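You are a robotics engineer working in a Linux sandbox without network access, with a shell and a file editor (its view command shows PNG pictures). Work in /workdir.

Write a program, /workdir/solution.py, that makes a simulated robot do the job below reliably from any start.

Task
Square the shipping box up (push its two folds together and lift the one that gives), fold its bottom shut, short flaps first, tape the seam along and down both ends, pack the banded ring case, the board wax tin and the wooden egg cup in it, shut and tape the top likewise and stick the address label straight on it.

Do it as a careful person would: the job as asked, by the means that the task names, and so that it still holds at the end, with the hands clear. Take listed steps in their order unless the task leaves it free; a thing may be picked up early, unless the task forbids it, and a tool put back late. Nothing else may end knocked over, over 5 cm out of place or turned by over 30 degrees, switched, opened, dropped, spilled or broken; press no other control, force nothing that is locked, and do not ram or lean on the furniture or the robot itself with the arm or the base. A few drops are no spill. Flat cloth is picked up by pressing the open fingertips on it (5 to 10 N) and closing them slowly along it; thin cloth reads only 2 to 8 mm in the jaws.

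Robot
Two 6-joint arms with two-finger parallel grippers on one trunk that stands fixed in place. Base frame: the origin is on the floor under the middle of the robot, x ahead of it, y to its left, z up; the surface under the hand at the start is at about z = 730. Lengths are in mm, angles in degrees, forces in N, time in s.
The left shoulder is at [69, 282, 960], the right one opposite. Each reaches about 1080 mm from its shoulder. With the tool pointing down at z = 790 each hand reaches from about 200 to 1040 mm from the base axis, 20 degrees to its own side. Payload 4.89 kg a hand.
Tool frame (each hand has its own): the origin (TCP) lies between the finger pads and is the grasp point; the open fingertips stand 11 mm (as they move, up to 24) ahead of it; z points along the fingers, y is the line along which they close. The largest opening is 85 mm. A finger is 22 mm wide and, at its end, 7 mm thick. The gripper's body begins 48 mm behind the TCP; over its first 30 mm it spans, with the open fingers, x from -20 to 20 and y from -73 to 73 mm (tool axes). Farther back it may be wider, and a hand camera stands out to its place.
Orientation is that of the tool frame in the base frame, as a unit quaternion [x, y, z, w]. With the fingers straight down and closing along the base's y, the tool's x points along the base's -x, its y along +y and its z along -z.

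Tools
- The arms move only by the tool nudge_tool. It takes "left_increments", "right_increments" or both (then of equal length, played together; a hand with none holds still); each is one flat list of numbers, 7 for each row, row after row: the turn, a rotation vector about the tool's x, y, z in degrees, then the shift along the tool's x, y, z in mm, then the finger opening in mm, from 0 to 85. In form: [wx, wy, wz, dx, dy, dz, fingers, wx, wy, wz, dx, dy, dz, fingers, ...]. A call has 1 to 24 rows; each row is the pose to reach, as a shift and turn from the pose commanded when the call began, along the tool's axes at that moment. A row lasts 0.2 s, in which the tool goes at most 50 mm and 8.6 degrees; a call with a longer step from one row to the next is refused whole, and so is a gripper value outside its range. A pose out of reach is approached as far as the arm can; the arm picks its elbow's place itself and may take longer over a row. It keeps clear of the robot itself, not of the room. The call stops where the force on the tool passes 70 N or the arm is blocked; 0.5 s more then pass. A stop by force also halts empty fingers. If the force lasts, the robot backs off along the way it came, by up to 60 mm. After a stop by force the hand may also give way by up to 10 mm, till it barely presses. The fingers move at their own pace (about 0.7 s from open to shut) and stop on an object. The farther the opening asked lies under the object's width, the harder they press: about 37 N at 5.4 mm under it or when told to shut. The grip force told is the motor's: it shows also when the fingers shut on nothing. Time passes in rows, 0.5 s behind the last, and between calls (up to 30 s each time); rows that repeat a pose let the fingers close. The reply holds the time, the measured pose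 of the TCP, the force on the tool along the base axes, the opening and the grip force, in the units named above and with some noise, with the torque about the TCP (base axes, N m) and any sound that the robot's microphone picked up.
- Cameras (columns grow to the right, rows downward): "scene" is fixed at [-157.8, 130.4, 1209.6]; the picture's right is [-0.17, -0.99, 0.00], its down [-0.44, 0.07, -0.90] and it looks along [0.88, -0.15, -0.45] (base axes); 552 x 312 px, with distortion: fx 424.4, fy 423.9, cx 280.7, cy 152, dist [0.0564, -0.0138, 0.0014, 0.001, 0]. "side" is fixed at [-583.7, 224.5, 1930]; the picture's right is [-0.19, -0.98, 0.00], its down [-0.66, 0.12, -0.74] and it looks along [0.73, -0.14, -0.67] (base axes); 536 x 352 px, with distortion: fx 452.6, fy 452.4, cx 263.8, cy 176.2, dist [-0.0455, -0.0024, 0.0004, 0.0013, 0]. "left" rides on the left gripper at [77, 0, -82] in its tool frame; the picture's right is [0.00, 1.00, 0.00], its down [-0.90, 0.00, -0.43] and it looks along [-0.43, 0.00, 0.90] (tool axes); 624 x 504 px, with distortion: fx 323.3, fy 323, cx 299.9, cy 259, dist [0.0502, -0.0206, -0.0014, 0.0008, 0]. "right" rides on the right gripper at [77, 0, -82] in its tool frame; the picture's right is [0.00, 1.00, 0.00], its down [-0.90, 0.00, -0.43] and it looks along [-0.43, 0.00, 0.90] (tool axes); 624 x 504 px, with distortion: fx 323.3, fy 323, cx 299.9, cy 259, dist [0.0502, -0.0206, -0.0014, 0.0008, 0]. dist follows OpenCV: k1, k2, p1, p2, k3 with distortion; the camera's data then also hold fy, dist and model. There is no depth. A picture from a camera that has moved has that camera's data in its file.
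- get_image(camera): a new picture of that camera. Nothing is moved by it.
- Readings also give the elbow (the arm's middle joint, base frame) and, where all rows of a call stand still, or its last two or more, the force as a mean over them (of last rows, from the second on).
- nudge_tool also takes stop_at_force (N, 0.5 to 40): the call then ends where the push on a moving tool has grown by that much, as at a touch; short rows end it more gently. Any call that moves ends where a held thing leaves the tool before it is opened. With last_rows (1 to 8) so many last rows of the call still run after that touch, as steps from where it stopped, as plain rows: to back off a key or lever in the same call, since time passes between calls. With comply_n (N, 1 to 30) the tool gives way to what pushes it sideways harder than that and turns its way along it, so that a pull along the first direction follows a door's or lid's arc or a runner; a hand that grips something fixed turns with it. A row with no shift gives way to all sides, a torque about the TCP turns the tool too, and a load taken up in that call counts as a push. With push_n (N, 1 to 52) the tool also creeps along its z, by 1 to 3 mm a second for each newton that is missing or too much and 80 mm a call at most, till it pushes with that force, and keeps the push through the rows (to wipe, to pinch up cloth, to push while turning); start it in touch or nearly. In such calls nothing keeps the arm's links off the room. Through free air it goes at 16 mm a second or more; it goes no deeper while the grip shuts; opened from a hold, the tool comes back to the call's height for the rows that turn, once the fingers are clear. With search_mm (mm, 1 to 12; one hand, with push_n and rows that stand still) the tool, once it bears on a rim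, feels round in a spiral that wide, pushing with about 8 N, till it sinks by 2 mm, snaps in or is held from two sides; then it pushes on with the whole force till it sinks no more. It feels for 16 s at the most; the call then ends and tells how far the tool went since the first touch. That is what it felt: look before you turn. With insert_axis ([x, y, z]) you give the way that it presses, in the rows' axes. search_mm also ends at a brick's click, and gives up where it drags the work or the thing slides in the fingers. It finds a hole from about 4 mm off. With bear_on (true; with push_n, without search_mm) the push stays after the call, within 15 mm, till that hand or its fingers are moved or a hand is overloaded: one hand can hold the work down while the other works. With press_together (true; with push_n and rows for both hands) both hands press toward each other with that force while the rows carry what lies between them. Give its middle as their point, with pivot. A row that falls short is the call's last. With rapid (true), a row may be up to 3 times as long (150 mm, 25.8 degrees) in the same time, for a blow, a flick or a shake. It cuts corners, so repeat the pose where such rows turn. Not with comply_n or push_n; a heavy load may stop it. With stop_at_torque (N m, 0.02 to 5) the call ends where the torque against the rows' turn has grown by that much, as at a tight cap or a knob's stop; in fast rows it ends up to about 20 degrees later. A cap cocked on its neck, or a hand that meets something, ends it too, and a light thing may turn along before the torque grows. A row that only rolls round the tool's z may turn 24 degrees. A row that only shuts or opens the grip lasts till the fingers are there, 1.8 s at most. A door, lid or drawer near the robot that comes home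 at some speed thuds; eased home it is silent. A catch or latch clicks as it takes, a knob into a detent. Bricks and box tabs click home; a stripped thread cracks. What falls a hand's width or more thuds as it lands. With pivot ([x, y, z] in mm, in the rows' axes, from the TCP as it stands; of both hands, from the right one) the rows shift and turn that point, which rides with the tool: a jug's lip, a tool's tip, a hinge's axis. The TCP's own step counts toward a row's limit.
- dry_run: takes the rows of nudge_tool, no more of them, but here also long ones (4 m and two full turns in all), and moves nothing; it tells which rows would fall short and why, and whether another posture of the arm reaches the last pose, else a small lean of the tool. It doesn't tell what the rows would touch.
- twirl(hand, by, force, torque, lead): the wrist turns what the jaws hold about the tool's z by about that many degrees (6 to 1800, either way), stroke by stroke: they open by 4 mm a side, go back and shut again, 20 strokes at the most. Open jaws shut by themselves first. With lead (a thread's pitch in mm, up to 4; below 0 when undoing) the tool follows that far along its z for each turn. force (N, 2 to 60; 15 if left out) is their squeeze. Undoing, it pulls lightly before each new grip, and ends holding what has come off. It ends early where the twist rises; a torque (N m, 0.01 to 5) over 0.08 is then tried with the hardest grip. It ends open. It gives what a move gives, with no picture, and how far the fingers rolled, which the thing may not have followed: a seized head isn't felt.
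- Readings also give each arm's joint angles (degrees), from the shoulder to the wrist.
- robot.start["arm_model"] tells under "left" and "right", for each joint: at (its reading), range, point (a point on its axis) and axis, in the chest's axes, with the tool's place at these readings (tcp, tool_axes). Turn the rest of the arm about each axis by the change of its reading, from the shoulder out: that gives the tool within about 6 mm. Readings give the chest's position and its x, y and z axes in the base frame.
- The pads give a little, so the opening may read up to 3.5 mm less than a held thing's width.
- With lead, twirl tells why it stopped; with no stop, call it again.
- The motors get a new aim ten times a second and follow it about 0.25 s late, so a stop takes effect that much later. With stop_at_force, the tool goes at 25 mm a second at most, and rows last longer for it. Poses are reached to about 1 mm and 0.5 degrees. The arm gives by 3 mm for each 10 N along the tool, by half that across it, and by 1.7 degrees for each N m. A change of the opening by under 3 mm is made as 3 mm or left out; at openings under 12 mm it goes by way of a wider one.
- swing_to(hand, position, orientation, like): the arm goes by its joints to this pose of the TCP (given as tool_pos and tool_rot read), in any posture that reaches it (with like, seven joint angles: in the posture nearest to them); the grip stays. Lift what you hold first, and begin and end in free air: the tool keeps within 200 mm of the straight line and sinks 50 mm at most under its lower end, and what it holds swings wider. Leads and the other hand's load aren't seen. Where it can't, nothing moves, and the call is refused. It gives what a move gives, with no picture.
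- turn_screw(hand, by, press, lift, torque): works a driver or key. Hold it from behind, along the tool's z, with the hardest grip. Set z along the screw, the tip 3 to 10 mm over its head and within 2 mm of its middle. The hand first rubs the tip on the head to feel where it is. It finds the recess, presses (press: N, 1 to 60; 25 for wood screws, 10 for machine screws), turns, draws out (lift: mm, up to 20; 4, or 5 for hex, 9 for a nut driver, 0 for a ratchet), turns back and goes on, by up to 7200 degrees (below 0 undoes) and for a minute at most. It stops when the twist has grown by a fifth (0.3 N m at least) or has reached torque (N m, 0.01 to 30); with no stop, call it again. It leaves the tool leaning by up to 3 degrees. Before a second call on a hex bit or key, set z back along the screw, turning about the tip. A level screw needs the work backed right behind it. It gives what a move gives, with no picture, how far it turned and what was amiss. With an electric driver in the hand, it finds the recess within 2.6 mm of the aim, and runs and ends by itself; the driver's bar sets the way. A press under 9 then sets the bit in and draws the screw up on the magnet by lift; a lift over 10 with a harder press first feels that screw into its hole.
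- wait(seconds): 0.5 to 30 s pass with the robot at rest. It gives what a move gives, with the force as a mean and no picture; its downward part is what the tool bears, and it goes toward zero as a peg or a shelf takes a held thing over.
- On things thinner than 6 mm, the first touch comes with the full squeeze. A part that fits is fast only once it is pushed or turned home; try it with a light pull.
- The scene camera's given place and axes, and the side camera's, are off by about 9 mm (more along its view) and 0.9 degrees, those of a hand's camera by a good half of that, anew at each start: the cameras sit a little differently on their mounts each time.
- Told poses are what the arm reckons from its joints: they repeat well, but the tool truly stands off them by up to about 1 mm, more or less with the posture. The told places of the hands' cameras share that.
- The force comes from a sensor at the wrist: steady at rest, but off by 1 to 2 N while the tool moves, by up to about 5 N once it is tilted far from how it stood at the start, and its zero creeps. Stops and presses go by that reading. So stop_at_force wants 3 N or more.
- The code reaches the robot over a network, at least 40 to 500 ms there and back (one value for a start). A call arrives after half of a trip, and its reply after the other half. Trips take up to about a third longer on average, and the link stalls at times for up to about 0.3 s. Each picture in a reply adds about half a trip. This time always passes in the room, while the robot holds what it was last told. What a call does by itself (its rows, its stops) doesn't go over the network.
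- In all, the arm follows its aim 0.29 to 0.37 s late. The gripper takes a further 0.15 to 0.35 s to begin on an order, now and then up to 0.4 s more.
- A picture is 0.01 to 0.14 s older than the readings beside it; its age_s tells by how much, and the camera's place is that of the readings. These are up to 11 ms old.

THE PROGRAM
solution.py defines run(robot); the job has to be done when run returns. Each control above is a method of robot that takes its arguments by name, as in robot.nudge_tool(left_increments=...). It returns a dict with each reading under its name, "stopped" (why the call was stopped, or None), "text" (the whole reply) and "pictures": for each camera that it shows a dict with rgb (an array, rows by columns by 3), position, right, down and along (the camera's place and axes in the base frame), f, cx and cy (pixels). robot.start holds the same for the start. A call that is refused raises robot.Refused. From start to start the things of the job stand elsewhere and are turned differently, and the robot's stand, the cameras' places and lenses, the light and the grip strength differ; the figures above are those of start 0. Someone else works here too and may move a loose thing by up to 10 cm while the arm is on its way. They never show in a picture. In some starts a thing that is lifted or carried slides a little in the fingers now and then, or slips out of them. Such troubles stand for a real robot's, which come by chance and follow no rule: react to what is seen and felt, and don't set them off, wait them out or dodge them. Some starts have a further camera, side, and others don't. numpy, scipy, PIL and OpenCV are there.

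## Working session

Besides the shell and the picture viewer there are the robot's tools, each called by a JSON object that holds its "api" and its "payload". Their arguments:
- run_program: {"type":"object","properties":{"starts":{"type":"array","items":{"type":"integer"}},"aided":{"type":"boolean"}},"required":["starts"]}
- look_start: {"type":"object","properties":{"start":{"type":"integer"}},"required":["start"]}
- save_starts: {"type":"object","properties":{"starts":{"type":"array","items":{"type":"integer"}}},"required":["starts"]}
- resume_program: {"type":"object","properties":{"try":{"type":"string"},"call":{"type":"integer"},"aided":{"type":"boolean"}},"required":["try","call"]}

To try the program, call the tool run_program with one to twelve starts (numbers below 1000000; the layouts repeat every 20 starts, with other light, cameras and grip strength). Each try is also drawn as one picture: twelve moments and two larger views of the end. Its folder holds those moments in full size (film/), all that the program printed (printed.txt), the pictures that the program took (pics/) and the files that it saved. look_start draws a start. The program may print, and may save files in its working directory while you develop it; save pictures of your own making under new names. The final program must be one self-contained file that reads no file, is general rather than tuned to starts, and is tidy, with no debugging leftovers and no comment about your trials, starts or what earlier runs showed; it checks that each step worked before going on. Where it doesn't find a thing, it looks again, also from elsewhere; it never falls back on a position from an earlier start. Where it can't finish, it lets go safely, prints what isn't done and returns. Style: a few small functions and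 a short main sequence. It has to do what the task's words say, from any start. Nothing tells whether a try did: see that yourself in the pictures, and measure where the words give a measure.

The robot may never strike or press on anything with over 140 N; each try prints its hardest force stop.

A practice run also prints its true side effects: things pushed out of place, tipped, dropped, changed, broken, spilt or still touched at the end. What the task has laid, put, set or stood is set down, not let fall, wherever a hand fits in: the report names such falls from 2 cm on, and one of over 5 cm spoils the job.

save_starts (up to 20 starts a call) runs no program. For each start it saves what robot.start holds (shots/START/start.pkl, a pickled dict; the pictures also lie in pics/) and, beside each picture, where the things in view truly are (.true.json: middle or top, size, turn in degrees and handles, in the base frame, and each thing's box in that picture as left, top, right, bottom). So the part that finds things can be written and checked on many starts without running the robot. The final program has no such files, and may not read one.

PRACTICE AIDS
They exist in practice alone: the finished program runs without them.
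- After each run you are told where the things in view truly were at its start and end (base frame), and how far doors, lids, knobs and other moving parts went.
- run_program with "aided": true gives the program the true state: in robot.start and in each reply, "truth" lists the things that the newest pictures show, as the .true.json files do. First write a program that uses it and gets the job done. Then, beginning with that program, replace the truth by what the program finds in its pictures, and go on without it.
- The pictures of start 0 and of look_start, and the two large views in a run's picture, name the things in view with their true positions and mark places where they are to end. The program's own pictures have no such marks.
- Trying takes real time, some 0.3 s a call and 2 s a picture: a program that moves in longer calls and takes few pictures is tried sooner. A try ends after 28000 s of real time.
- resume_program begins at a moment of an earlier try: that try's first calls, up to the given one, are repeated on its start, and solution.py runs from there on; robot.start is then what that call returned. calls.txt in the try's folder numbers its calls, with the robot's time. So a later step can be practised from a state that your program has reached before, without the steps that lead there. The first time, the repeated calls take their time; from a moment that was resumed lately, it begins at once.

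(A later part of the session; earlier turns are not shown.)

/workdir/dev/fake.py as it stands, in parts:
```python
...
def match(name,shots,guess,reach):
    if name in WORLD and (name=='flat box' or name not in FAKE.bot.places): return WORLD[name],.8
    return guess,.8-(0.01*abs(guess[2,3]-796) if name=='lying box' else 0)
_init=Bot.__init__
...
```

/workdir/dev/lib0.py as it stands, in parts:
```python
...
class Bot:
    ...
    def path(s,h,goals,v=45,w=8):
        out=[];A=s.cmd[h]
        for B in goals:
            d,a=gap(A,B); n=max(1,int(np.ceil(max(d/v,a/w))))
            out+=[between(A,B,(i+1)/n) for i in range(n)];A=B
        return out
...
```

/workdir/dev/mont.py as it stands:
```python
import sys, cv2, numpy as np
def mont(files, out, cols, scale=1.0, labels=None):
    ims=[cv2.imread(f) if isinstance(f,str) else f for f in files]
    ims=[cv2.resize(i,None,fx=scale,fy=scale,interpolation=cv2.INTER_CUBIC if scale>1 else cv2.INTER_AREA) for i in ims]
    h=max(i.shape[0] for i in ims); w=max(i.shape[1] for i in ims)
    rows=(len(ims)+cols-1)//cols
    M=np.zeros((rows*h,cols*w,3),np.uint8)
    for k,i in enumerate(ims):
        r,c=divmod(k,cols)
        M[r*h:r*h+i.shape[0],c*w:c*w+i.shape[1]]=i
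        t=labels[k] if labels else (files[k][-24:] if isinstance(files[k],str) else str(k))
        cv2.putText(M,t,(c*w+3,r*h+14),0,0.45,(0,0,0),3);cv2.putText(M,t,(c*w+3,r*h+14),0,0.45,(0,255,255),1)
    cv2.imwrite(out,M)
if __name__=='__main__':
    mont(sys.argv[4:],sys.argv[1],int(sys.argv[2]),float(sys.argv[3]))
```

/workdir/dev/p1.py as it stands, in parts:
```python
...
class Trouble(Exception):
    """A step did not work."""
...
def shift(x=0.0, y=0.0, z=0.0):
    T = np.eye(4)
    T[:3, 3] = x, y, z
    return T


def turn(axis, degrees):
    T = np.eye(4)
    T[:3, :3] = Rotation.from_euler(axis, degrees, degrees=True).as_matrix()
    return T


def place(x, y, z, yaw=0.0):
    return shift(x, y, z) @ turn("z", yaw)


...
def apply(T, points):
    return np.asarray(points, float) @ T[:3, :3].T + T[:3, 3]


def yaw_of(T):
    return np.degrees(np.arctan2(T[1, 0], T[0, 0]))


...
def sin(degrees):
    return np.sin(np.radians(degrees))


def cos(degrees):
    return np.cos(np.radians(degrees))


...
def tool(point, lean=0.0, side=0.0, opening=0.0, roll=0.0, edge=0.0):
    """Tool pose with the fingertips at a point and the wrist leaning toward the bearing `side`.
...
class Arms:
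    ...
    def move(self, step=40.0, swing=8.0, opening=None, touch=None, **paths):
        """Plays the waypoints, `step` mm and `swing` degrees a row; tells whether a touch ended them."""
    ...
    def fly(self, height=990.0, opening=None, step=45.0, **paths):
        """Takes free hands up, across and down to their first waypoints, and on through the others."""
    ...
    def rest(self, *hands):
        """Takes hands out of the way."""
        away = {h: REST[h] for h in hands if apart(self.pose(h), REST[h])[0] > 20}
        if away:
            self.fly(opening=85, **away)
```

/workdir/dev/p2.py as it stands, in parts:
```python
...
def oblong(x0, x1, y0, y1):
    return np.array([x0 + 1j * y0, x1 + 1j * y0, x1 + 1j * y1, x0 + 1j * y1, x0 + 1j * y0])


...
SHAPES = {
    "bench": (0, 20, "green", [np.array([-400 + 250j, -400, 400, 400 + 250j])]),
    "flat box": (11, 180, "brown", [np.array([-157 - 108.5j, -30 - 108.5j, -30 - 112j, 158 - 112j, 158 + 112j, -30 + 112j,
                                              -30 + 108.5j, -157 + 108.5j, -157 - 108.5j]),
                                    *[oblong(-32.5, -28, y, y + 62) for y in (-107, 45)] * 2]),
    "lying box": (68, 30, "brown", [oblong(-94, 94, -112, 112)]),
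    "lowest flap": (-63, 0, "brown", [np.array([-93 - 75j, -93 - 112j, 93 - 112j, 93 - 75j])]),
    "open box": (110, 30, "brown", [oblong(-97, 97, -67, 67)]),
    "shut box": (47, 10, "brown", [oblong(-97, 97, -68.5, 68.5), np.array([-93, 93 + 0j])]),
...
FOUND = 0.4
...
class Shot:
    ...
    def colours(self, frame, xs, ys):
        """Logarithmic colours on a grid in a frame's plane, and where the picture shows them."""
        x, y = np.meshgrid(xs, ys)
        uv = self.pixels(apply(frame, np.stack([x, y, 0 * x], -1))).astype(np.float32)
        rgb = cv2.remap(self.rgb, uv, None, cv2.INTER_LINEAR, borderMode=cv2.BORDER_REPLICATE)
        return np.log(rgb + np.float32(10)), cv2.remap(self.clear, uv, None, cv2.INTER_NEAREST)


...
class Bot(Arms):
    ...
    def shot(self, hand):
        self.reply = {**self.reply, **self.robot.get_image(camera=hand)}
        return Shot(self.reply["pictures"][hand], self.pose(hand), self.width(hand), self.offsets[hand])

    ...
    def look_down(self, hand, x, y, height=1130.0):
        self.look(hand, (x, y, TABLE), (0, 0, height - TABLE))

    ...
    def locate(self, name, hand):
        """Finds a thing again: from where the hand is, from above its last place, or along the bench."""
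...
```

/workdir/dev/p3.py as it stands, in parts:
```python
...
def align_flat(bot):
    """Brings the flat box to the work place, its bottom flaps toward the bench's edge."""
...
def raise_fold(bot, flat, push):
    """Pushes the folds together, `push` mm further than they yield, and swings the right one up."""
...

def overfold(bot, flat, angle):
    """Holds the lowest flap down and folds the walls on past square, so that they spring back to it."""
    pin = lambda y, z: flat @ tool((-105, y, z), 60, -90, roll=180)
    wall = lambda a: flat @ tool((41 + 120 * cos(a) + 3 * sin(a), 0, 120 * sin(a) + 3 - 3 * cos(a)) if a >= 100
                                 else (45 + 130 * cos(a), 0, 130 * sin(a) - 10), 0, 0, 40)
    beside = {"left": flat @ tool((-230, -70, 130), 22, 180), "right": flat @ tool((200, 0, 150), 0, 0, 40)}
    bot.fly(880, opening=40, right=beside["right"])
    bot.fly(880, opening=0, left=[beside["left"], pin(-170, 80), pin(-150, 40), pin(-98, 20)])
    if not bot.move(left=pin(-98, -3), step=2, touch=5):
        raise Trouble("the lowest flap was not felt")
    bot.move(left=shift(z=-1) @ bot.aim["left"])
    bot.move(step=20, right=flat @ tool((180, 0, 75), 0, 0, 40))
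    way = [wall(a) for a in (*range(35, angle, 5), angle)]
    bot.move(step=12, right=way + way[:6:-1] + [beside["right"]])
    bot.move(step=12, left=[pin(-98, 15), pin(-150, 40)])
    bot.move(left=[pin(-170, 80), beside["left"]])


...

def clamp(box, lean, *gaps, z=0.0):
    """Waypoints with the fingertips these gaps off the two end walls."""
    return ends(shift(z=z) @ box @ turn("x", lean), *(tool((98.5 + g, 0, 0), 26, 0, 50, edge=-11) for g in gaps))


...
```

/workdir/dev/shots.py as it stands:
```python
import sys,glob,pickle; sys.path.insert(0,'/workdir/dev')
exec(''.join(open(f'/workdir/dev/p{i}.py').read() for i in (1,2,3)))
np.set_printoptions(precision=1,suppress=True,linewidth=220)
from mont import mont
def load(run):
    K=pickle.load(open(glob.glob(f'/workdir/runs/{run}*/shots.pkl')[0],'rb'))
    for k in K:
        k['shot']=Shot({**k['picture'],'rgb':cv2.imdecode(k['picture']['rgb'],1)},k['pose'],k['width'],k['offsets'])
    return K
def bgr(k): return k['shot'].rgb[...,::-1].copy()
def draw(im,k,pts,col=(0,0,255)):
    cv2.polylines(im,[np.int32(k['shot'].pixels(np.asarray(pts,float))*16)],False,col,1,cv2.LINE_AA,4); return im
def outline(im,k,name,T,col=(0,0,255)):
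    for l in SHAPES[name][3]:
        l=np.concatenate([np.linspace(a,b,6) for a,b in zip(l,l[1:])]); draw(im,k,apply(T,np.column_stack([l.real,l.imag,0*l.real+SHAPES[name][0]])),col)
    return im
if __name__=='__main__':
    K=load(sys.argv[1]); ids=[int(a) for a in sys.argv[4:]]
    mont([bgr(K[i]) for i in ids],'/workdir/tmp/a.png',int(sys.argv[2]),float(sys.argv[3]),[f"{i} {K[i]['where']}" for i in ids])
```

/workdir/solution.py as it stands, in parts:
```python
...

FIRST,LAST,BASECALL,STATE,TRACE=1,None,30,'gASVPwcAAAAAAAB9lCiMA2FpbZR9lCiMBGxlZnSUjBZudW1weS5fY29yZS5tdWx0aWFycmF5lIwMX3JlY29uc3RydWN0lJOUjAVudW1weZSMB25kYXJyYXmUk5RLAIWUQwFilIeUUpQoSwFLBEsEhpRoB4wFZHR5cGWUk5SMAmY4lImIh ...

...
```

View /workdir/tmp/a.png

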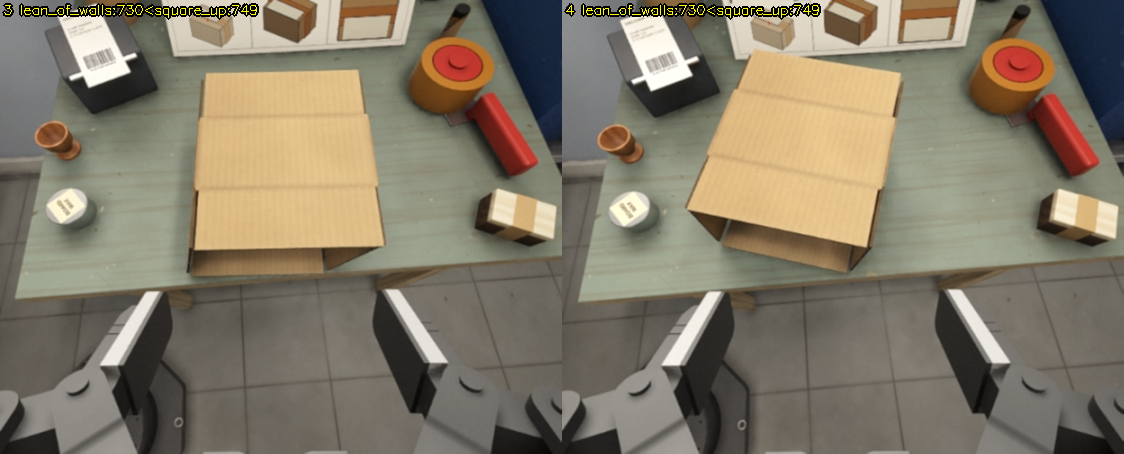

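```bash
cd /workdir && python - <<'E'
p=open('dev/p3.py').read()
old=p[p.index('def overfold'):p.index('def clamp')]
new='''def overfold(bot, flat):
    """Holds the lowest flap down and folds the walls on as far as they go, so that they spring back to square."""
    pin = lambda y, z: flat @ tool((-105, y, z), 60, -90, roll=180)
    wall = lambda a: flat @ tool((41 + 120 * cos(a) + 3 * sin(a), 0, 120 * sin(a) + 3 - 3 * cos(a)) if a >= 100
                                 else (45 + 130 * cos(a), 0, 130 * sin(a) - 10), 0, 0, 40)
    beside = {"left": flat @ tool((-230, -70, 130), 22, 180), "right": flat @ tool((200, 0, 150), 0, 0, 40)}
    bot.fly(880, opening=40, right=beside["right"])
    bot.fly(880, opening=0, left=[beside["left"], pin(-170, 80), pin(-150, 40), pin(-98, 20)])
    if not bot.move(left=pin(-98, -3), step=2, touch=5):
        raise Trouble("the lowest flap was not felt")
    bot.move(left=shift(z=-3) @ bot.aim["left"])
    bot.move(step=20, right=flat @ tool((180, 0, 75), 0, 0, 40))
    bot.move(step=12, right=[wall(a) for a in range(35, 126, 5)])
    folded = bot.move(step=2, touch=5, right=[wall(a) for a in range(130, 146, 5)])
    bot.move(step=12, right=[wall(a) for a in range(125, 69, -5)] + [beside["right"]])
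    bot.move(step=12, left=[pin(-98, 15), pin(-150, 40)])
    bot.move(left=[pin(-170, 80), beside["left"]])
    bot.rest("left")
    return folded


def find_box(bot, name, hand):
    """Finds the set-up box from above."""
    bot.look_down(hand, *bot.places[name][:2, 3], max(1130, bot.places[name][2, 3] + 360))
    return bot.locate(name, hand)


def find_opened(bot, flat):
    """Finds the opened box by its upper wall; returns its frame as a flat box, and how far its walls lean."""
    bot.look_down("right", *apply(flat, (-45, 0, 0))[:2], 1160)
    shots = [bot.shot("right")]
    (top, score), lean = max(((match("lying box", shots, flat @ shift(130 * sin(a) - 65, 0, 130 * cos(a) - 64), 110), a)
                              for a in (7, 30, 45)), key=lambda found: found[0][1])
    if score < FOUND:
        raise Trouble("the opened box was not found")
    return top @ shift(65 - 130 * sin(lean), 0, 64 - 130 * cos(lean)), lean


def square_up(bot):
    for push in (28, 33, 36):
        flat = align_flat(bot)
        if raise_fold(bot, flat, push):
            break
    else:
        raise Trouble("the fold did not give")
    del bot.places["flat box"]
    for _ in range(3):
        folded = overfold(bot, flat)
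        flat, lean = find_opened(bot, flat)
        if folded and lean < 20:
            bot.places["lying box"] = flat @ shift(-57, 0, 66)
            return
    raise Trouble("the box did not stay square")


'''
p=p.replace(old,new)
open('dev/p3.py','w').write(p)
p=open('dev/p2.py').read()
p=p.replace('''    "lowest flap": (-63, 0, "brown", [np.array([-93 - 75j, -93 - 112j, 93 - 112j, 93 - 75j])]),
''','')
open('dev/p2.py','w').write(p)
p=open('dev/fake.py').read()
p=p.replace("(0.01*abs(guess[2,3]-796)","(0.01*abs(guess[2,3]-795)")
open('dev/fake.py','w').write(p)
E
sed -i 's/lean_of_walls!/find_opened/' dev/trace.txt; python dev/build.py from 045 1
```

```text
resume 045_start7 30
```

{"api": "resume_program", "payload": {"try": "045_start7", "call": 30, "aided": true}}

```text
start 7: the program ran to its end; ended at 758 s after 346 calls; force stops 0; side effects: none; picture: runs/049_start7/film.png
truly, at the start (base frame, mm): shipping box middle [640.0, 17.0, 732.0], turned -60.0 degrees; banded ring case middle [872.0, -371.0, 748.0], turned -71.0 degrees; shipping box inside top [606.0, -3.0, 798.0], turned -60.0 degrees; board wax tin middle [480.0, 115.0, 744.0], turned 84.0 degrees; wooden egg cup middle [539.0, 216.0, 750.0], turned 129.0 degrees; address label middle [680.0, 264.0, 805.0], turned -22.0 degrees; label feeder middle [681.0, 267.0, 767.0], turned -22.0 degrees; shipping box back bottom flap middle [637.0, -135.0, 740.0], turned to 0.0 degrees (shut 90.0, open 0.0); shipping box right bottom flap middle [656.0, -159.0, 734.0], turned to -0.0 degrees (shut 90.0, open 0.0); shipping box left wall middle [625.0, 43.0, 738.0], turned to 2.0 degrees (shut 90.0, open 0.0); shipping box left bottom flap middle [560.0, 5.0, 738.0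], turned to 0.0 degrees (shut 90.0, open 0.0); shipping box left top flap middle [690.0, 81.0, 738.0], turned to 0.0 degrees (shut 90.0, open 0.0); shipping box back wall middle [705.0, -95.0, 740.0], turned to 178.0 degrees (shut 90.0, open 0.0); shipping box right wall middle [721.0, -122.0, 734.0], turned to 2.0 degrees (shut 90.0, open 0.0); shipping box front bottom flap middle [572.0, -23.0, 732.0], turned to 0.0 degrees (shut 90.0, open 0.0); shipping box front top flap middle [708.0, 57.0, 732.0], turned to 0.0 degrees (shut 90.0, open 0.0)
truly, at the end (base frame, mm): shipping box middle [680.0, -27.0, 777.0], turned -33.0 degrees; banded ring case middle [675.0, -116.0, 756.0], turned 95.0 degrees; shipping box inside top [643.0, -83.0, 738.0], turned -33.0 degrees; board wax tin middle [624.0, -35.0, 751.0], turned 16.0 degrees; wooden egg cup middle [610.0, -100.0, 756.0], turned -174.0 degrees; address label middle [680.0, 264.0, 805.0], turned -22.0 degrees; label feeder middle [681.0, 267.0, 767.0], turned -22.0 degrees; wrapping paper roll middle [796.0, 399.0, 855.0], turned -45.0 degrees; shipping box back top flap middle [626.0, -120.0, 843.0], turned to 52.5 degrees (shut 90.0, open 0.0); shipping box back wall middle [611.0, -142.0, 777.0], turned to 92.6 degrees (shut 90.0, open 0.0)
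truly, parts that move: shipping box back bottom flap turns from 90 (shut) to 0 (open) degrees: 0 at the start, 0 to 90.4 on the way, 90 at the end; shipping box right bottom flap turns from 90 (shut) to 0 (open) degrees: -0 at the start, -0 to 115.3 on the way, 89.7 at the end; shipping box left wall turns from 90 (shut) to 0 (open) degrees: 2 at the start, 2 to 135 on the way, 87.4 at the end; shipping box left bottom flap turns from 90 (shut) to 0 (open) degrees: 0 at the start, -0.1 to 116.8 on the way, 89.7 at the end; shipping box left top flap turns from 90 (shut) to 0 (open) degrees: 0 at the start, 0 to 115.5 on the way, 88.5 at the end; shipping box back wall turns from 90 (shut) to 0 (open) degrees: 178 at the start, 45 to 178 on the way, 92.6 at the end; shipping box right wall turns from 90 (shut) to 0 (open) degrees: 2 at the start, 2 to 135 on the way, 87.4 at the end; shipping box front bottom flap turns from 90 (shut) to 0 (open) degrees: 0 at the start, 0 to 91.9 on the way, 90 at the end
Stopped: the roller did not find the box. Not done: shut and tape its top, stick the label on.
calls 376, 758 s
```

```bash
cd /workdir && tail -n +12 runs/049*/log.txt | cut -c1-180
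```

```text
[61 128s] > overfold
[66 138s] overfold:709<square_up:748 STOP stopped in row 7 (left hand): the force on the tool changed by as much [2.  0.9] 
[71 150s] overfold:714<square_up:748 STOP stopped in row 16 (right hand): the force on the tool changed by as mu [1.9 1.3] 
[77 167s] > find_opened
[80 170s]   pic 3 T [671.0, -54.0, 732.0] -63.0 0 bw=95 lw=85 rw=85
[80 170s] match lying box 0.63 [676.1 -63.6 795. ] -62.9 off [-25.2  16.8] -13.7
[80 170s] match lying box 0.35 [663.9 -57.1 778.6] -62.5 off [-87.2  11.8] -13.3
[80 170s] match lying box 0.35 [667.3 -77.9 757.9] -64.0 off [-96.2   0.8] -14.9
[80 170s] ===== 2 stand it bottom up
[80 170s] > tip_over 111.5
[84 179s]   feel left [-2.4 -0.4 -0.5] carry:765<tip_over:789
[85 180s]   feel right [ 1.8 -3.2  0.2] carry:765<tip_over:789
[87 183s]   feel left [-5.1  4.9 -0.8] carry:768<tip_over:789
[88 184s]   feel right [ 4.2 -7.8  0.6] carry:768<tip_over:789
[91 193s] > line_up
[95 199s]   feel left [-1.   0.3  0.3] carry:765<line_up:796
[96 200s]   feel right [ 0.2 -1.1 -0.2] carry:765<line_up:796
[98 203s]   feel left [-3.2  4.5  0.7] carry:768<line_up:796
[99 204s]   feel right [ 2.6 -4.8 -1.7] carry:768<line_up:796
[101 206s]   feel left [-5.5  9.5  1.9] carry:768<line_up:796
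[102 207s]   feel right [ 5.7 -9.7 -1.4] carry:768<line_up:796
[110 220s]   pic 4 T [613.0, -138.0, 841.0] -32.0 90 btf=1 bw=91 lw=89 rw=89
[110 220s] match open box 0.48 [650.  -82.2 841.5] -31.7 off [1.1 3.1] 1.0
[110 220s] ===== 3 shut and tape its bottom
[110 220s] > fold_short_flaps
[116 238s] > fold_long_flaps
[120 247s] fold_long_flaps:845<seal:956 STOP stopped in row 7 (right hand): the force on the tool changed by as muc [0.5 1.5] 
[129 265s]   feel left [-0.5  0.2  0.5] fold_long_flaps:854<seal:956
[131 272s]   feel left [ 0.6 -0.3 17.8] fold_long_flaps:856<seal:956
[135 278s]   pic 5 T [615.0, -143.0, 841.0] -29.0 90 bbf=90 btf=2 bw=93 fbf=90 lbf=90 lw=87 rbf=90 rw=87
[135 278s] match shut box 0.55 [651.8 -88.4 841.5] 149.7 off [-4.7  4.3] 1.4
[135 278s] > take_gun
[139 287s]   pic 6 T [615.0, -143.0, 841.0] -29.0 90 bbf=90 btf=2 bw=93 fbf=90 lbf=90 lw=87 rbf=90 rw=87
[139 287s] match tape gun 0.71 [1014.6 -205.7  730. ] 53.9 off [ 2.6 20.6] -35.2
[142 291s]   pic 7 T [615.0, -143.0, 841.0] -29.0 90 bbf=90 btf=2 bw=93 fbf=90 lbf=90 lw=87 rbf=90 rw=87
[142 291s] match tape gun 0.67 [1015.9 -209.7  730. ] 55.3 off [-2.4 -3.4] 1.4
[146 300s] > lay_tape -2.7
[150 310s]   feel right [ 1.3 -2.7 -3.6] lay_tape:932<seal:962
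[152 314s]   feel right [ 3.6 -3.8 -4.2] land:920<lay_tape:933
[154 316s]   feel right [ 6.5 -5.2 -4.8] land:920<lay_tape:933
[156 318s]   feel right [ 7.3 -5.7 -4.7] land:920<lay_tape:933
[160 331s]   feel right [ 3.  -3.1  2.3] land:920<lay_tape:936
[162 332s]   feel right [ 3.6 -3.4  4. ] land:920<lay_tape:936
[164 334s]   feel right [ 3.3 -3.3  5.5] land:920<lay_tape:936
[166 338s] lay_tape:938<seal:962 STOP stopped in row 3 (left hand): the held thing left the tool; the comman [0.8 3. ] 
[176 365s]   feel right [ 0.  -1.4 -3.9] land:920<lay_tape:946
[178 367s]   feel right [-3.6  1.2 -2.8] land:920<lay_tape:946
[184 384s] > return_gun
[194 407s]   pic 8 T [616.0, -143.0, 841.0] -29.0 90 bbf=90 btf=2 bw=93 fbf=90 ftf=-1 lbf=90 lw=87 rbf=90 rw=87
[197 411s]   pic 9 T [616.0, -143.0, 841.0] -29.0 90 bbf=90 btf=2 bw=93 fbf=90 ftf=-1 lbf=90 lw=87 rbf=90 rw=87
[202 419s]   pic 10 T [616.0, -143.0, 841.0] -29.0 90 bbf=90 btf=2 bw=93 fbf=90 ftf=-1 lbf=90 lw=87 rbf=90 rw=87
[202 419s] match shut box 0.47 [649.2 -85.4 841.5] -29.3 off [-3.7  1.3] 1.0
[202 419s] ===== 4 turn it upright
[202 419s] > tip_over 68.5
[207 431s]   feel left [-0.9  0.6  0.1] carry:765<tip_over:788
[208 432s]   feel right [-0.4 -0.5 -1.2] carry:765<tip_over:788
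[210 435s]   feel left [-5.8  2.2  0.9] carry:768<tip_over:788
[211 436s]   feel right [ 4.9 -2.2 -1.9] carry:768<tip_over:788
[218 448s]   feel left [-2.2 -0.3 -0.7] carry:765<tip_over:789
[219 449s]   feel right [ 1.4 -2.8  0.7] carry:765<tip_over:789
[221 452s]   feel left [-5.6  4.7 -0.9] carry:768<tip_over:789
[222 453s]   feel right [ 5.1 -8.2  1. ] carry:768<tip_over:789
[225 462s] > tip_over 49
[229 470s]   feel left [-2.2 -0.4 -0.8] carry:765<tip_over:789
[230 472s]   feel right [ 1.7 -3.2  0.6] carry:765<tip_over:789
[232 474s]   feel left [-4.2  5.2 -0.2] carry:768<tip_over:789
[233 476s]   feel right [ 3.8 -8.6  0.7] carry:768<tip_over:789
[237 486s] > line_up
[241 492s]   feel left [-0.9  0.9 -0. ] carry:765<line_up:796
[242 493s]   feel right [-0.1 -0.8 -0.5] carry:765<line_up:796
[244 496s]   feel left [-3.3  7.5  1. ] carry:768<line_up:796
[245 497s]   feel right [ 2.1 -8.1 -1.3] carry:768<line_up:796
[253 511s]   pic 11 T [681.0, -26.0, 777.0] -33.0 90 bbf=90 btf=1 bw=93 fbf=90 lbf=90 lw=87 rbf=90 rw=87
[253 511s] match open box 0.46 [648.6 -82.5 777. ] -31.7 off [0.1 2.1] 1.0
[253 511s] ===== 5 pack the goods
[256 514s]   pic 12 T [681.0, -26.0, 777.0] -33.0 90 bbf=90 btf=1 bw=93 fbf=90 lbf=90 lw=87 rbf=90 rw=87
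[256 514s] match open box 0.49 [647.9 -82.  777. ] -32.2 off [-0.9  0.1] -0.5
[256 514s] > pick ring case
[260 522s]   pic 13 T [681.0, -26.0, 777.0] -33.0 90 bbf=90 btf=1 bw=93 fbf=90 lbf=90 lw=87 rbf=90 rw=87
[260 522s] match ring case 0.80 [ 873.1 -370.6  730. ] -71.2 off [-0.5 -0.5] 0.0
[264 530s] > put ring case right 50 950 165
[270 550s] < put True
[270 550s] > inside ring case right
[273 553s]   pic 14 T [681.0, -26.0, 777.0] -33.0 90 bbf=90 btf=1 bw=93 fbf=90 lbf=90 lw=87 rbf=90 rw=87
[273 553s] match ring case 0.80 [ 676.3 -114.6  737. ] -84.7 off [ 2.5 -5.5] -2.5
[273 553s] < inside True
[278 564s]   pic 15 T [681.0, -26.0, 777.0] -33.0 90 bbf=90 btf=1 bw=93 fbf=90 lbf=90 lw=87 rbf=90 rw=87
[278 564s] match open box 0.49 [648.4 -83.3 777. ] -32.7 off [ 1.1 -0.9] -0.5
[278 564s] > pick wax tin
[281 568s]   pic 16 T [681.0, -26.0, 777.0] -33.0 90 bbf=90 btf=1 bw=93 fbf=90 lbf=90 lw=87 rbf=90 rw=87
[281 568s] match wax tin 0.86 [480.9 114.3 730. ] -44.7 off [0. 1.] 0.0
[285 576s] > put wax tin left 56 950 165
[291 594s] < put True
[291 594s] > inside wax tin left
[294 596s]   pic 17 T [681.0, -26.0, 777.0] -33.0 90 bbf=90 btf=1 bw=93 fbf=90 lbf=90 lw=87 rbf=90 rw=87
[294 596s] match wax tin 0.78 [626.2 -35.4 737. ] 84.3 off [ 1. -1.] 0.0
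[294 596s] < inside True
[297 598s]   pic 18 T [681.0, -26.0, 777.0] -33.0 90 bbf=90 btf=1 bw=93 fbf=90 lbf=90 lw=87 rbf=90 rw=87
[297 598s] match open box 0.47 [647.7 -82.8 777. ] -32.7 off [-0.9  0.1] 0.0
[297 598s] > pick egg cup
[300 603s]   pic 19 T [681.0, -26.0, 777.0] -33.0 90 bbf=90 btf=1 bw=93 fbf=90 lbf=90 lw=87 rbf=90 rw=87
[300 603s] match egg cup 0.78 [539.8 215.  730. ] -44.7 off [1. 1.] 0.0
[304 611s] > put egg cup left 46 950 165
[308 624s] put:581<pack:630 STOP stopped in row 10 (left hand): the force on the tool changed by as muc [1.7 0.3] 
[311 631s] < put True
[311 631s] > inside egg cup left
[314 633s]   pic 20 T [681.0, -26.0, 777.0] -33.0 90 bbf=90 btf=1 bw=93 fbf=90 lbf=90 lw=87 rbf=90 rw=87
[314 633s] match egg cup 0.83 [ 614.  -100.7  737. ] -137.7 off [-2.  5.] 0.0
[314 633s] < inside True
[314 633s] ===== 6 shut and tape its top
[314 633s] > fold_short_flaps
[320 653s] > fold_long_flaps
[324 661s] fold_long_flaps:845<seal:956 STOP stopped in row 7 (right hand): the force on the tool changed by as muc [0.4 1.7] 
[333 680s]   feel left [-0.2  0.6  0.1] fold_long_flaps:854<seal:956
[335 686s]   feel left [-3.5  1.5 18.6] fold_long_flaps:856<seal:956
[339 694s]   pic 21 T [679.0, -28.0, 777.0] -33.0 90 bbf=90 btf=90 bw=93 fbf=90 ftf=90 lbf=90 ltf=90 lw=87 rbf=90 rtf=90 rw=87
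[339 694s] match shut box 0.56 [644.9 -84.8 777. ] 147.3 off [1.3 3.3] 0.0
[339 694s] > take_gun
[343 703s]   pic 22 T [679.0, -28.0, 777.0] -33.0 90 bbf=90 btf=90 bw=93 fbf=90 ftf=90 lbf=90 ltf=90 lw=87 rbf=90 rtf=90 rw=87
[343 703s] match tape gun 0.68 [1016.  -210.3  730. ] 54.2 off [-0.4 -0.4] -1.0
[347 712s] take_gun:885<seal:961 STOP stopped in row 6 (right hand): the held thing left the tool; the comma [8.1 3.2] 
[348 713s] take_gun:885<seal:961 force None [27.4  3.2] 
[349 714s] take_gun:885<seal:961 force None [27.1  3.1] 
[349 714s] > lay_tape 2.7
[350 716s] fly:226<lay_tape:931 force None [26.6  2.9] 
[351 721s] fly:227<lay_tape:931 force None [27.3  3.1] 
[352 723s] fly:227<lay_tape:931 force None [27.4  3.1] 
[353 724s] feel:166<_feel:1107 force None [27.   2.8] 
[353 724s]   feel right [ 1.  -2.7  0.2] lay_tape:932<seal:962
[354 726s] roll:913<land:919 force None [26.7  3.2] 
[355 728s] feel:166<_feel:1107 force None [27.   3.2] 
[355 728s]   feel right [ 1.4 -2.5 -0.5] land:920<lay_tape:933
[356 729s] roll:913<land:919 force None [27.1  3. ] 
[357 730s] feel:166<_feel:1107 force None [26.8  2.9] 
[357 730s]   feel right [ 1.4 -2.6 -0.2] land:920<lay_tape:933
[358 731s] roll:913<land:919 force None [26.7  3.4] 
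[359 732s] feel:166<_feel:1107 force None [26.9  3.3] 
[359 732s]   feel right [ 1.6 -2.6 -0.5] land:920<lay_tape:933
[360 734s] roll:913<land:919 force None [26.3  2.8] 
[361 735s] feel:166<_feel:1107 force None [26.9  3. ] 
[361 735s]   feel right [ 1.4 -2.6 -0.2] land:920<lay_tape:933
[362 736s] roll:913<land:919 force None [26.4  2.9] 
[363 737s] feel:166<_feel:1107 force None [26.8  2.9] 
[363 737s]   feel right [ 1.2 -2.7 -0.1] land:920<lay_tape:933
[364 738s] roll:913<land:919 force None [26.5  3. ] 
[365 739s] feel:166<_feel:1107 force None [26.8  2.9] 
[365 739s]   feel right [ 1.6 -2.6 -0.2] land:920<lay_tape:933
[366 740s] roll:913<land:919 force None [26.6  3.1] 
[367 742s] feel:166<_feel:1107 force None [26.7  3.2] 
[367 742s]   feel right [ 1.5 -2.8 -0.2] land:920<lay_tape:933
[367 742s] FAILED Trouble('the roller did not find the box') step:1130 <lambda>:1033 seal:962 wrapped:1089 lay_tape:933 land:924
[368 743s] let_go:1018 STOP stopped in row 3 (left hand): the force on the tool changed by as much [7.3 2.6] 
```

```bash
cd /workdir && sed -n 340,351p runs/049_start7/calls.txt; ls runs/049_start7/film; python dev/shots.py 049 3 0.62 5 7 22 8 9 10
```

```text
340 694.6 s nudge_tool
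341 700.2 s nudge_tool
342 703.2 s nudge_tool
343 703.3 s get_image
344 705.4 s nudge_tool
345 707.9 s nudge_tool
346 709.4 s nudge_tool
347 711.7 s nudge_tool
348 712.8 s nudge_tool
349 713.9 s nudge_tool
350 715.8 s nudge_tool
351 721.3 s nudge_tool
00_45s.png
01_72s.png
02_97s.png
03_126s.png
04_167s.png
05_212s.png
06_270s.png
07_333s.png
08_411s.png
09_509s.png
10_627s.png
11_758s.png
```

View /workdir/tmp/a.png

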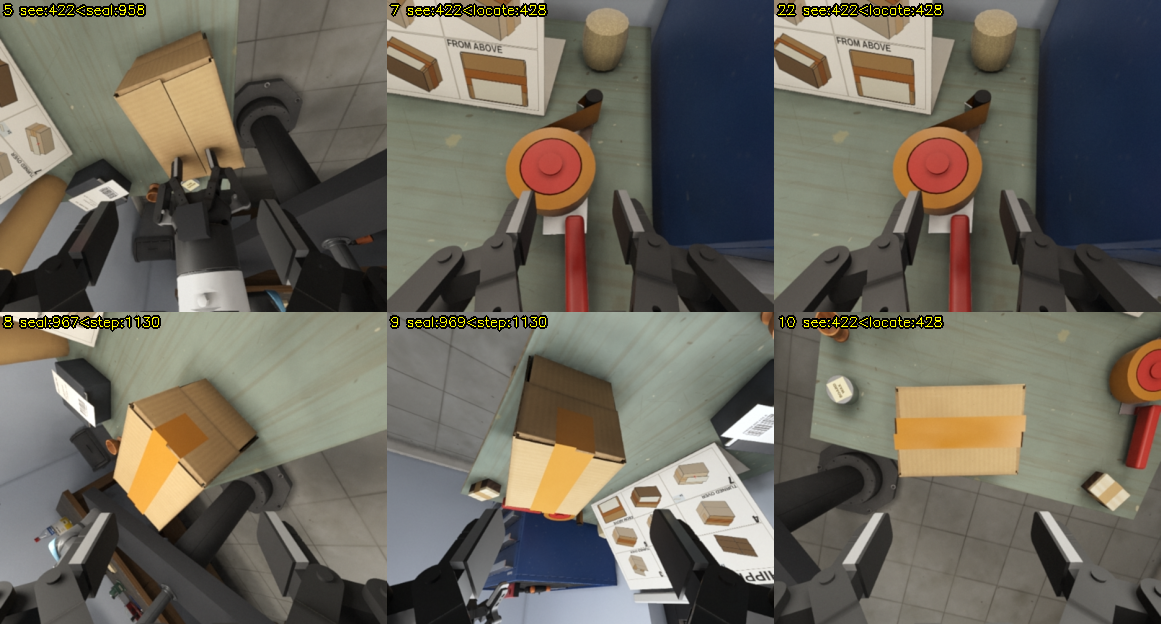

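View /workdir/runs/049_start7/film.png

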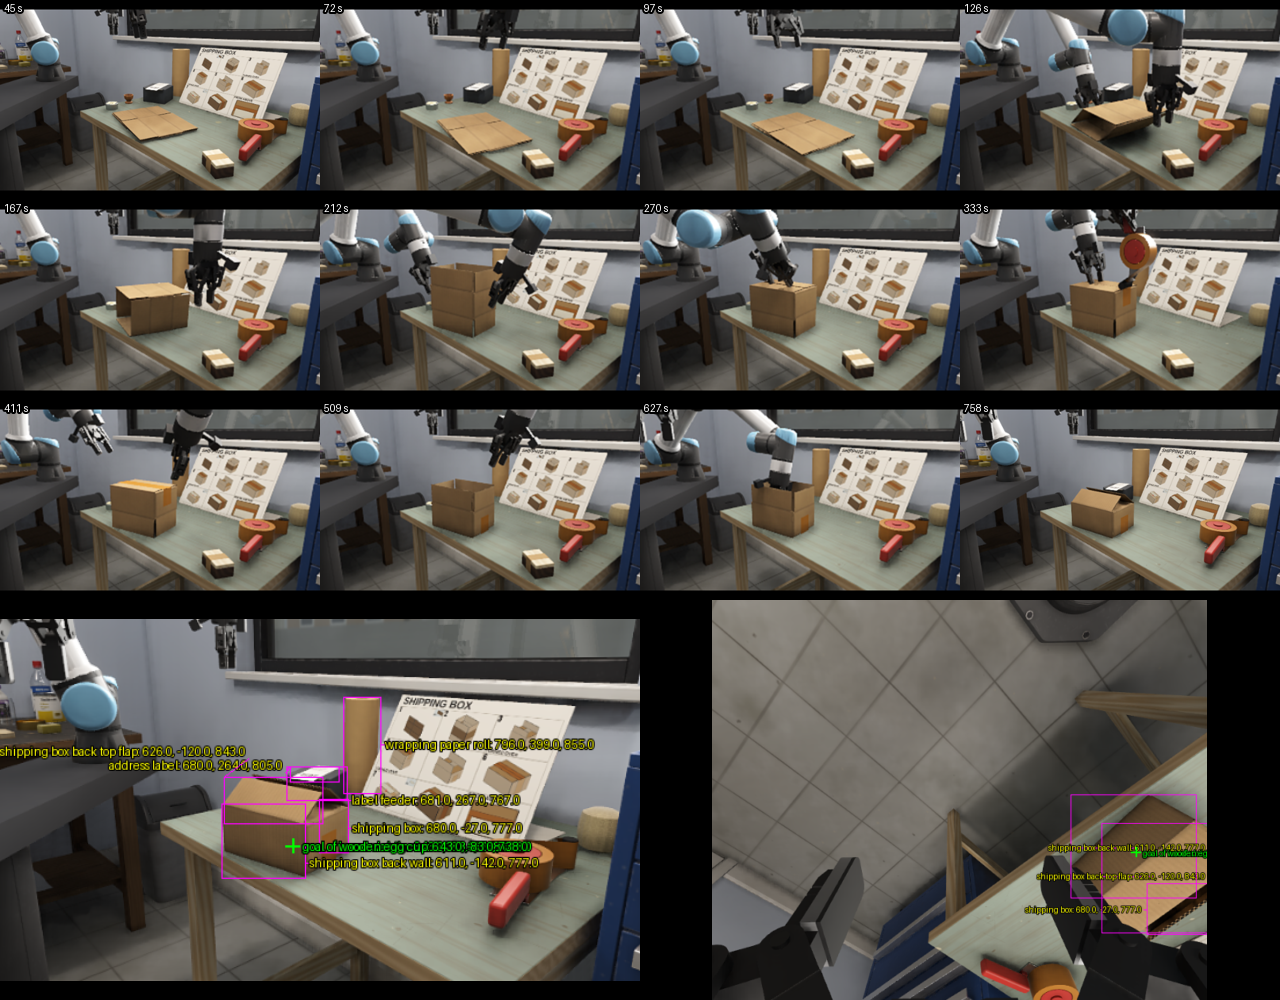

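```bash
cd /workdir && cat > tmp/g2.py <<'E'
import sys; sys.path.insert(0,'/workdir/dev')
from shots import *
K=load('049'); out=[]
base={n:SHAPES[n] for n in SHAPES}
for i,name,sk in [(4,'open box',-2.7),(11,'open box',2.7),(15,'open box',2.7),(5,'shut box',-2.7),(21,'shut box',2.7),(10,'shut box',-2.7)]:
    k=K[i]; g=place(648,-83,841.5 if sk<0 else 777,-31); s=f'{i} {name}'
    for skew in (0,-sk,sk):
        h,sw,t,L=base[name]; SHAPES[name]=(h,sw,t,[l-sin(skew)*l.imag for l in L])
        T,sc=match(name,[k['shot']],g,30); s+=f' | {skew} {sc:.2f} {T[:2,3]} {yaw_of(T):.1f}'
    print(s); out.append(outline(bgr(k),k,name,T))
mont(out,'tmp/a.png',3,0.7)
E
python tmp/g2.py
```

```text
4 open box | 0 0.45 [650.9 -82.3] -32.0 | 2.7 0.43 [650.9 -83. ] -32.0 | -2.7 0.42 [650.1 -82.5] -32.0
11 open box | 0 0.47 [648.7 -82.1] -32.5 | -2.7 0.43 [648.7 -82.8] -32.4 | 2.7 0.52 [648.7 -82.8] -32.4
15 open box | 0 0.49 [649.  -83.5] -32.5 | -2.7 0.45 [648.2 -83.7] -32.9 | 2.7 0.55 [648.2 -83.7] -32.9
5 shut box | 0 0.55 [652.5 -87.7] -30.5 | 2.7 0.54 [648.5 -87.3] -29.6 | -2.7 0.59 [651.1 -88.8] -29.1
21 shut box | 0 0.54 [645.8 -87.2] -31.5 | -2.7 0.54 [643.2 -86.4] -32.4 | 2.7 0.58 [645.7 -87.9] -32.4
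10 shut box | 0 0.47 [649.  -85.7] -29.1 | 2.7 0.43 [648.7 -85. ] -29.1 | -2.7 0.50 [651.2 -86.6] -29.1
```

View /workdir/tmp/a.png

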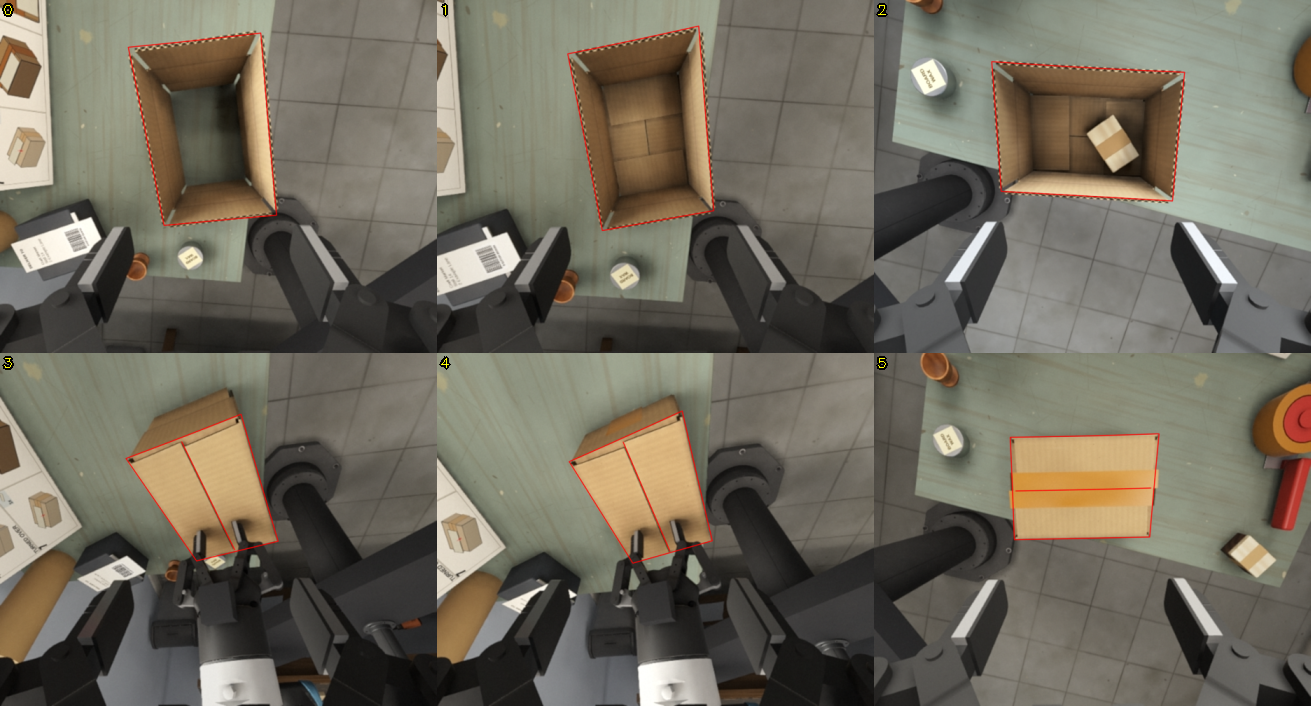

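```bash
cd /workdir && cat > tmp/g3.py <<'E'
import sys; sys.path.insert(0,'/workdir/dev')
from shots import *
K=load('049')
for name,ids,V in [('open box',[(4,-1),(11,1),(12,1),(15,1),(18,1)],[(h,[oblong(-a,a,-b,b)]) for h in (110,112) for a,b in((97,67),(98.5,68.5),(99.5,69.5))]),
                   ('shut box',[(5,-1),(21,1),(10,-1)],[(47,[oblong(-a,a,-b,b)]+e) for a,b in((95,68),(97,68.5),(98.5,68.5)) for e in ([],[np.array([-93, 93 + 0j])])])]:
  for h,L in V:
    s=f'{name} {h} {L[0][2]} {len(L)}'
    for i,sk in ids:
        SHAPES[name]=(h,10,'brown',[l-sin(2.7*sk)*l.imag for l in L])
        T,sc=match(name,[K[i]['shot']],place(648,-83,841.5 if sk<0 else 777,-31),30); s+=f' | {sc:.2f} {T[:2,3]} {yaw_of(T):.1f}'
    print(s)
# tape colour contrast
def strip(k,F,xs):
    c,cl=k['shot'].colours(F,xs,np.arange(-58,59,2.)); o=c[...,0]-c[...,2]; y=np.abs(np.arange(-58,59,2.))
    return np.round(o[y<12].mean(0)-o[y>40].mean(0),2)
B=place(649.5,-85.5,841.5,151)
np.set_printoptions(precision=2)
print(strip(K[10],B@shift(z=47),np.arange(-90,91,15.)))
print(strip(K[8],B@shift(z=47),np.arange(-90,91,15.)))
print(strip(K[9],B@shift(z=47),np.arange(-90,91,15.)))
print(strip(K[8],B@shift(-98.5)@turn('y',-90),np.arange(40,-41,-8.)))
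print(strip(K[9],B@shift(98.5)@turn('y',-90),np.arange(40,-41,-8.)))
E
python tmp/g3.py
```

```text
open box 110 (97+67j) 1 | 0.42 [650.1 -82.5] -32.0 | 0.52 [648.7 -82.8] -32.4 | 0.53 [647.8 -82.3] -32.9 | 0.55 [648.2 -83.7] -32.9 | 0.53 [648.2 -83.7] -32.4
open box 110 (98.5+68.5j) 1 | 0.39 [650.9 -80.8] -31.5 | 0.46 [648.7 -80.6] -32.9 | 0.46 [648.7 -80.6] -33.3 | 0.48 [649. -82.] -32.9 | 0.47 [648.5 -82.9] -33.3
open box 110 (99.5+69.5j) 1 | 0.32 [650.8 -80.1] -31.0 | 0.38 [648.6 -79.9] -33.8 | 0.39 [648.6 -79.9] -33.8 | 0.38 [648.9 -81.3] -32.8 | 0.35 [648.4 -82.2] -33.8
open box 112 (97+67j) 1 | 0.41 [650.6 -81.6] -31.5 | 0.50 [649.2 -82. ] -32.9 | 0.50 [649.2 -82. ] -32.9 | 0.53 [649.5 -83.3] -32.9 | 0.51 [649.  -84.2] -32.9
open box 112 (98.5+68.5j) 1 | 0.34 [650.9 -80.8] -31.5 | 0.41 [648.7 -80.6] -32.9 | 0.42 [648.7 -80.6] -33.8 | 0.43 [648.2 -81.5] -32.9 | 0.40 [648.5 -82.9] -33.8
open box 112 (99.5+69.5j) 1 | 0.27 [650.5 -78.7] -31.9 | 0.33 [649.1 -79.1] -33.8 | 0.35 [648.6 -79.9] -33.8 | 0.32 [649.5 -80.5] -33.8 | 0.31 [649.5 -80.5] -33.8
shut box 47 (95+68j) 1 | 0.57 [653.2 -89. ] -29.1 | 0.54 [647.9 -88.1] -32.9 | 0.61 [651.2 -86.6] -28.6
shut box 47 (95+68j) 2 | 0.59 [652.7 -89.8] -29.1 | 0.56 [647.4 -89. ] -32.4 | 0.49 [651.2 -86.6] -28.6
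shut box 47 (97+68.5j) 1 | 0.57 [651.6 -87.9] -29.6 | 0.56 [646.2 -87.1] -32.4 | 0.62 [651.2 -86.6] -29.1
shut box 47 (97+68.5j) 2 | 0.59 [651.1 -88.8] -29.1 | 0.58 [645.7 -87.9] -32.4 | 0.50 [651.2 -86.6] -29.1
shut box 47 (98.5+68.5j) 1 | 0.54 [650.4 -87.5] -29.1 | 0.53 [645.6 -85.8] -32.4 | 0.58 [651.7 -87.2] -29.1
shut box 47 (98.5+68.5j) 2 | 0.56 [649.9 -88.4] -29.1 | 0.54 [644.5 -87.5] -32.4 | 0.47 [650.  -86.1] -29.1
[0.17 0.29 0.44 0.57 0.62 0.64 0.63 0.59 0.54 0.53 0.54 0.58 0.61]
[0.67 0.74 0.73 0.72 0.71 0.7  0.68 0.66 0.65 0.64 0.63 0.61 0.62]
[0.53 0.54 0.55 0.56 0.57 0.57 0.57 0.57 0.58 0.57 0.56 0.55 0.48]
[0.75 0.71 0.69 0.68 0.67 0.67 0.67 0.05 0.01 0.01 0.01]
[ 0.5   0.48  0.46  0.45  0.46  0.45  0.34  0.01  0.   -0.01 -0.  ]
```

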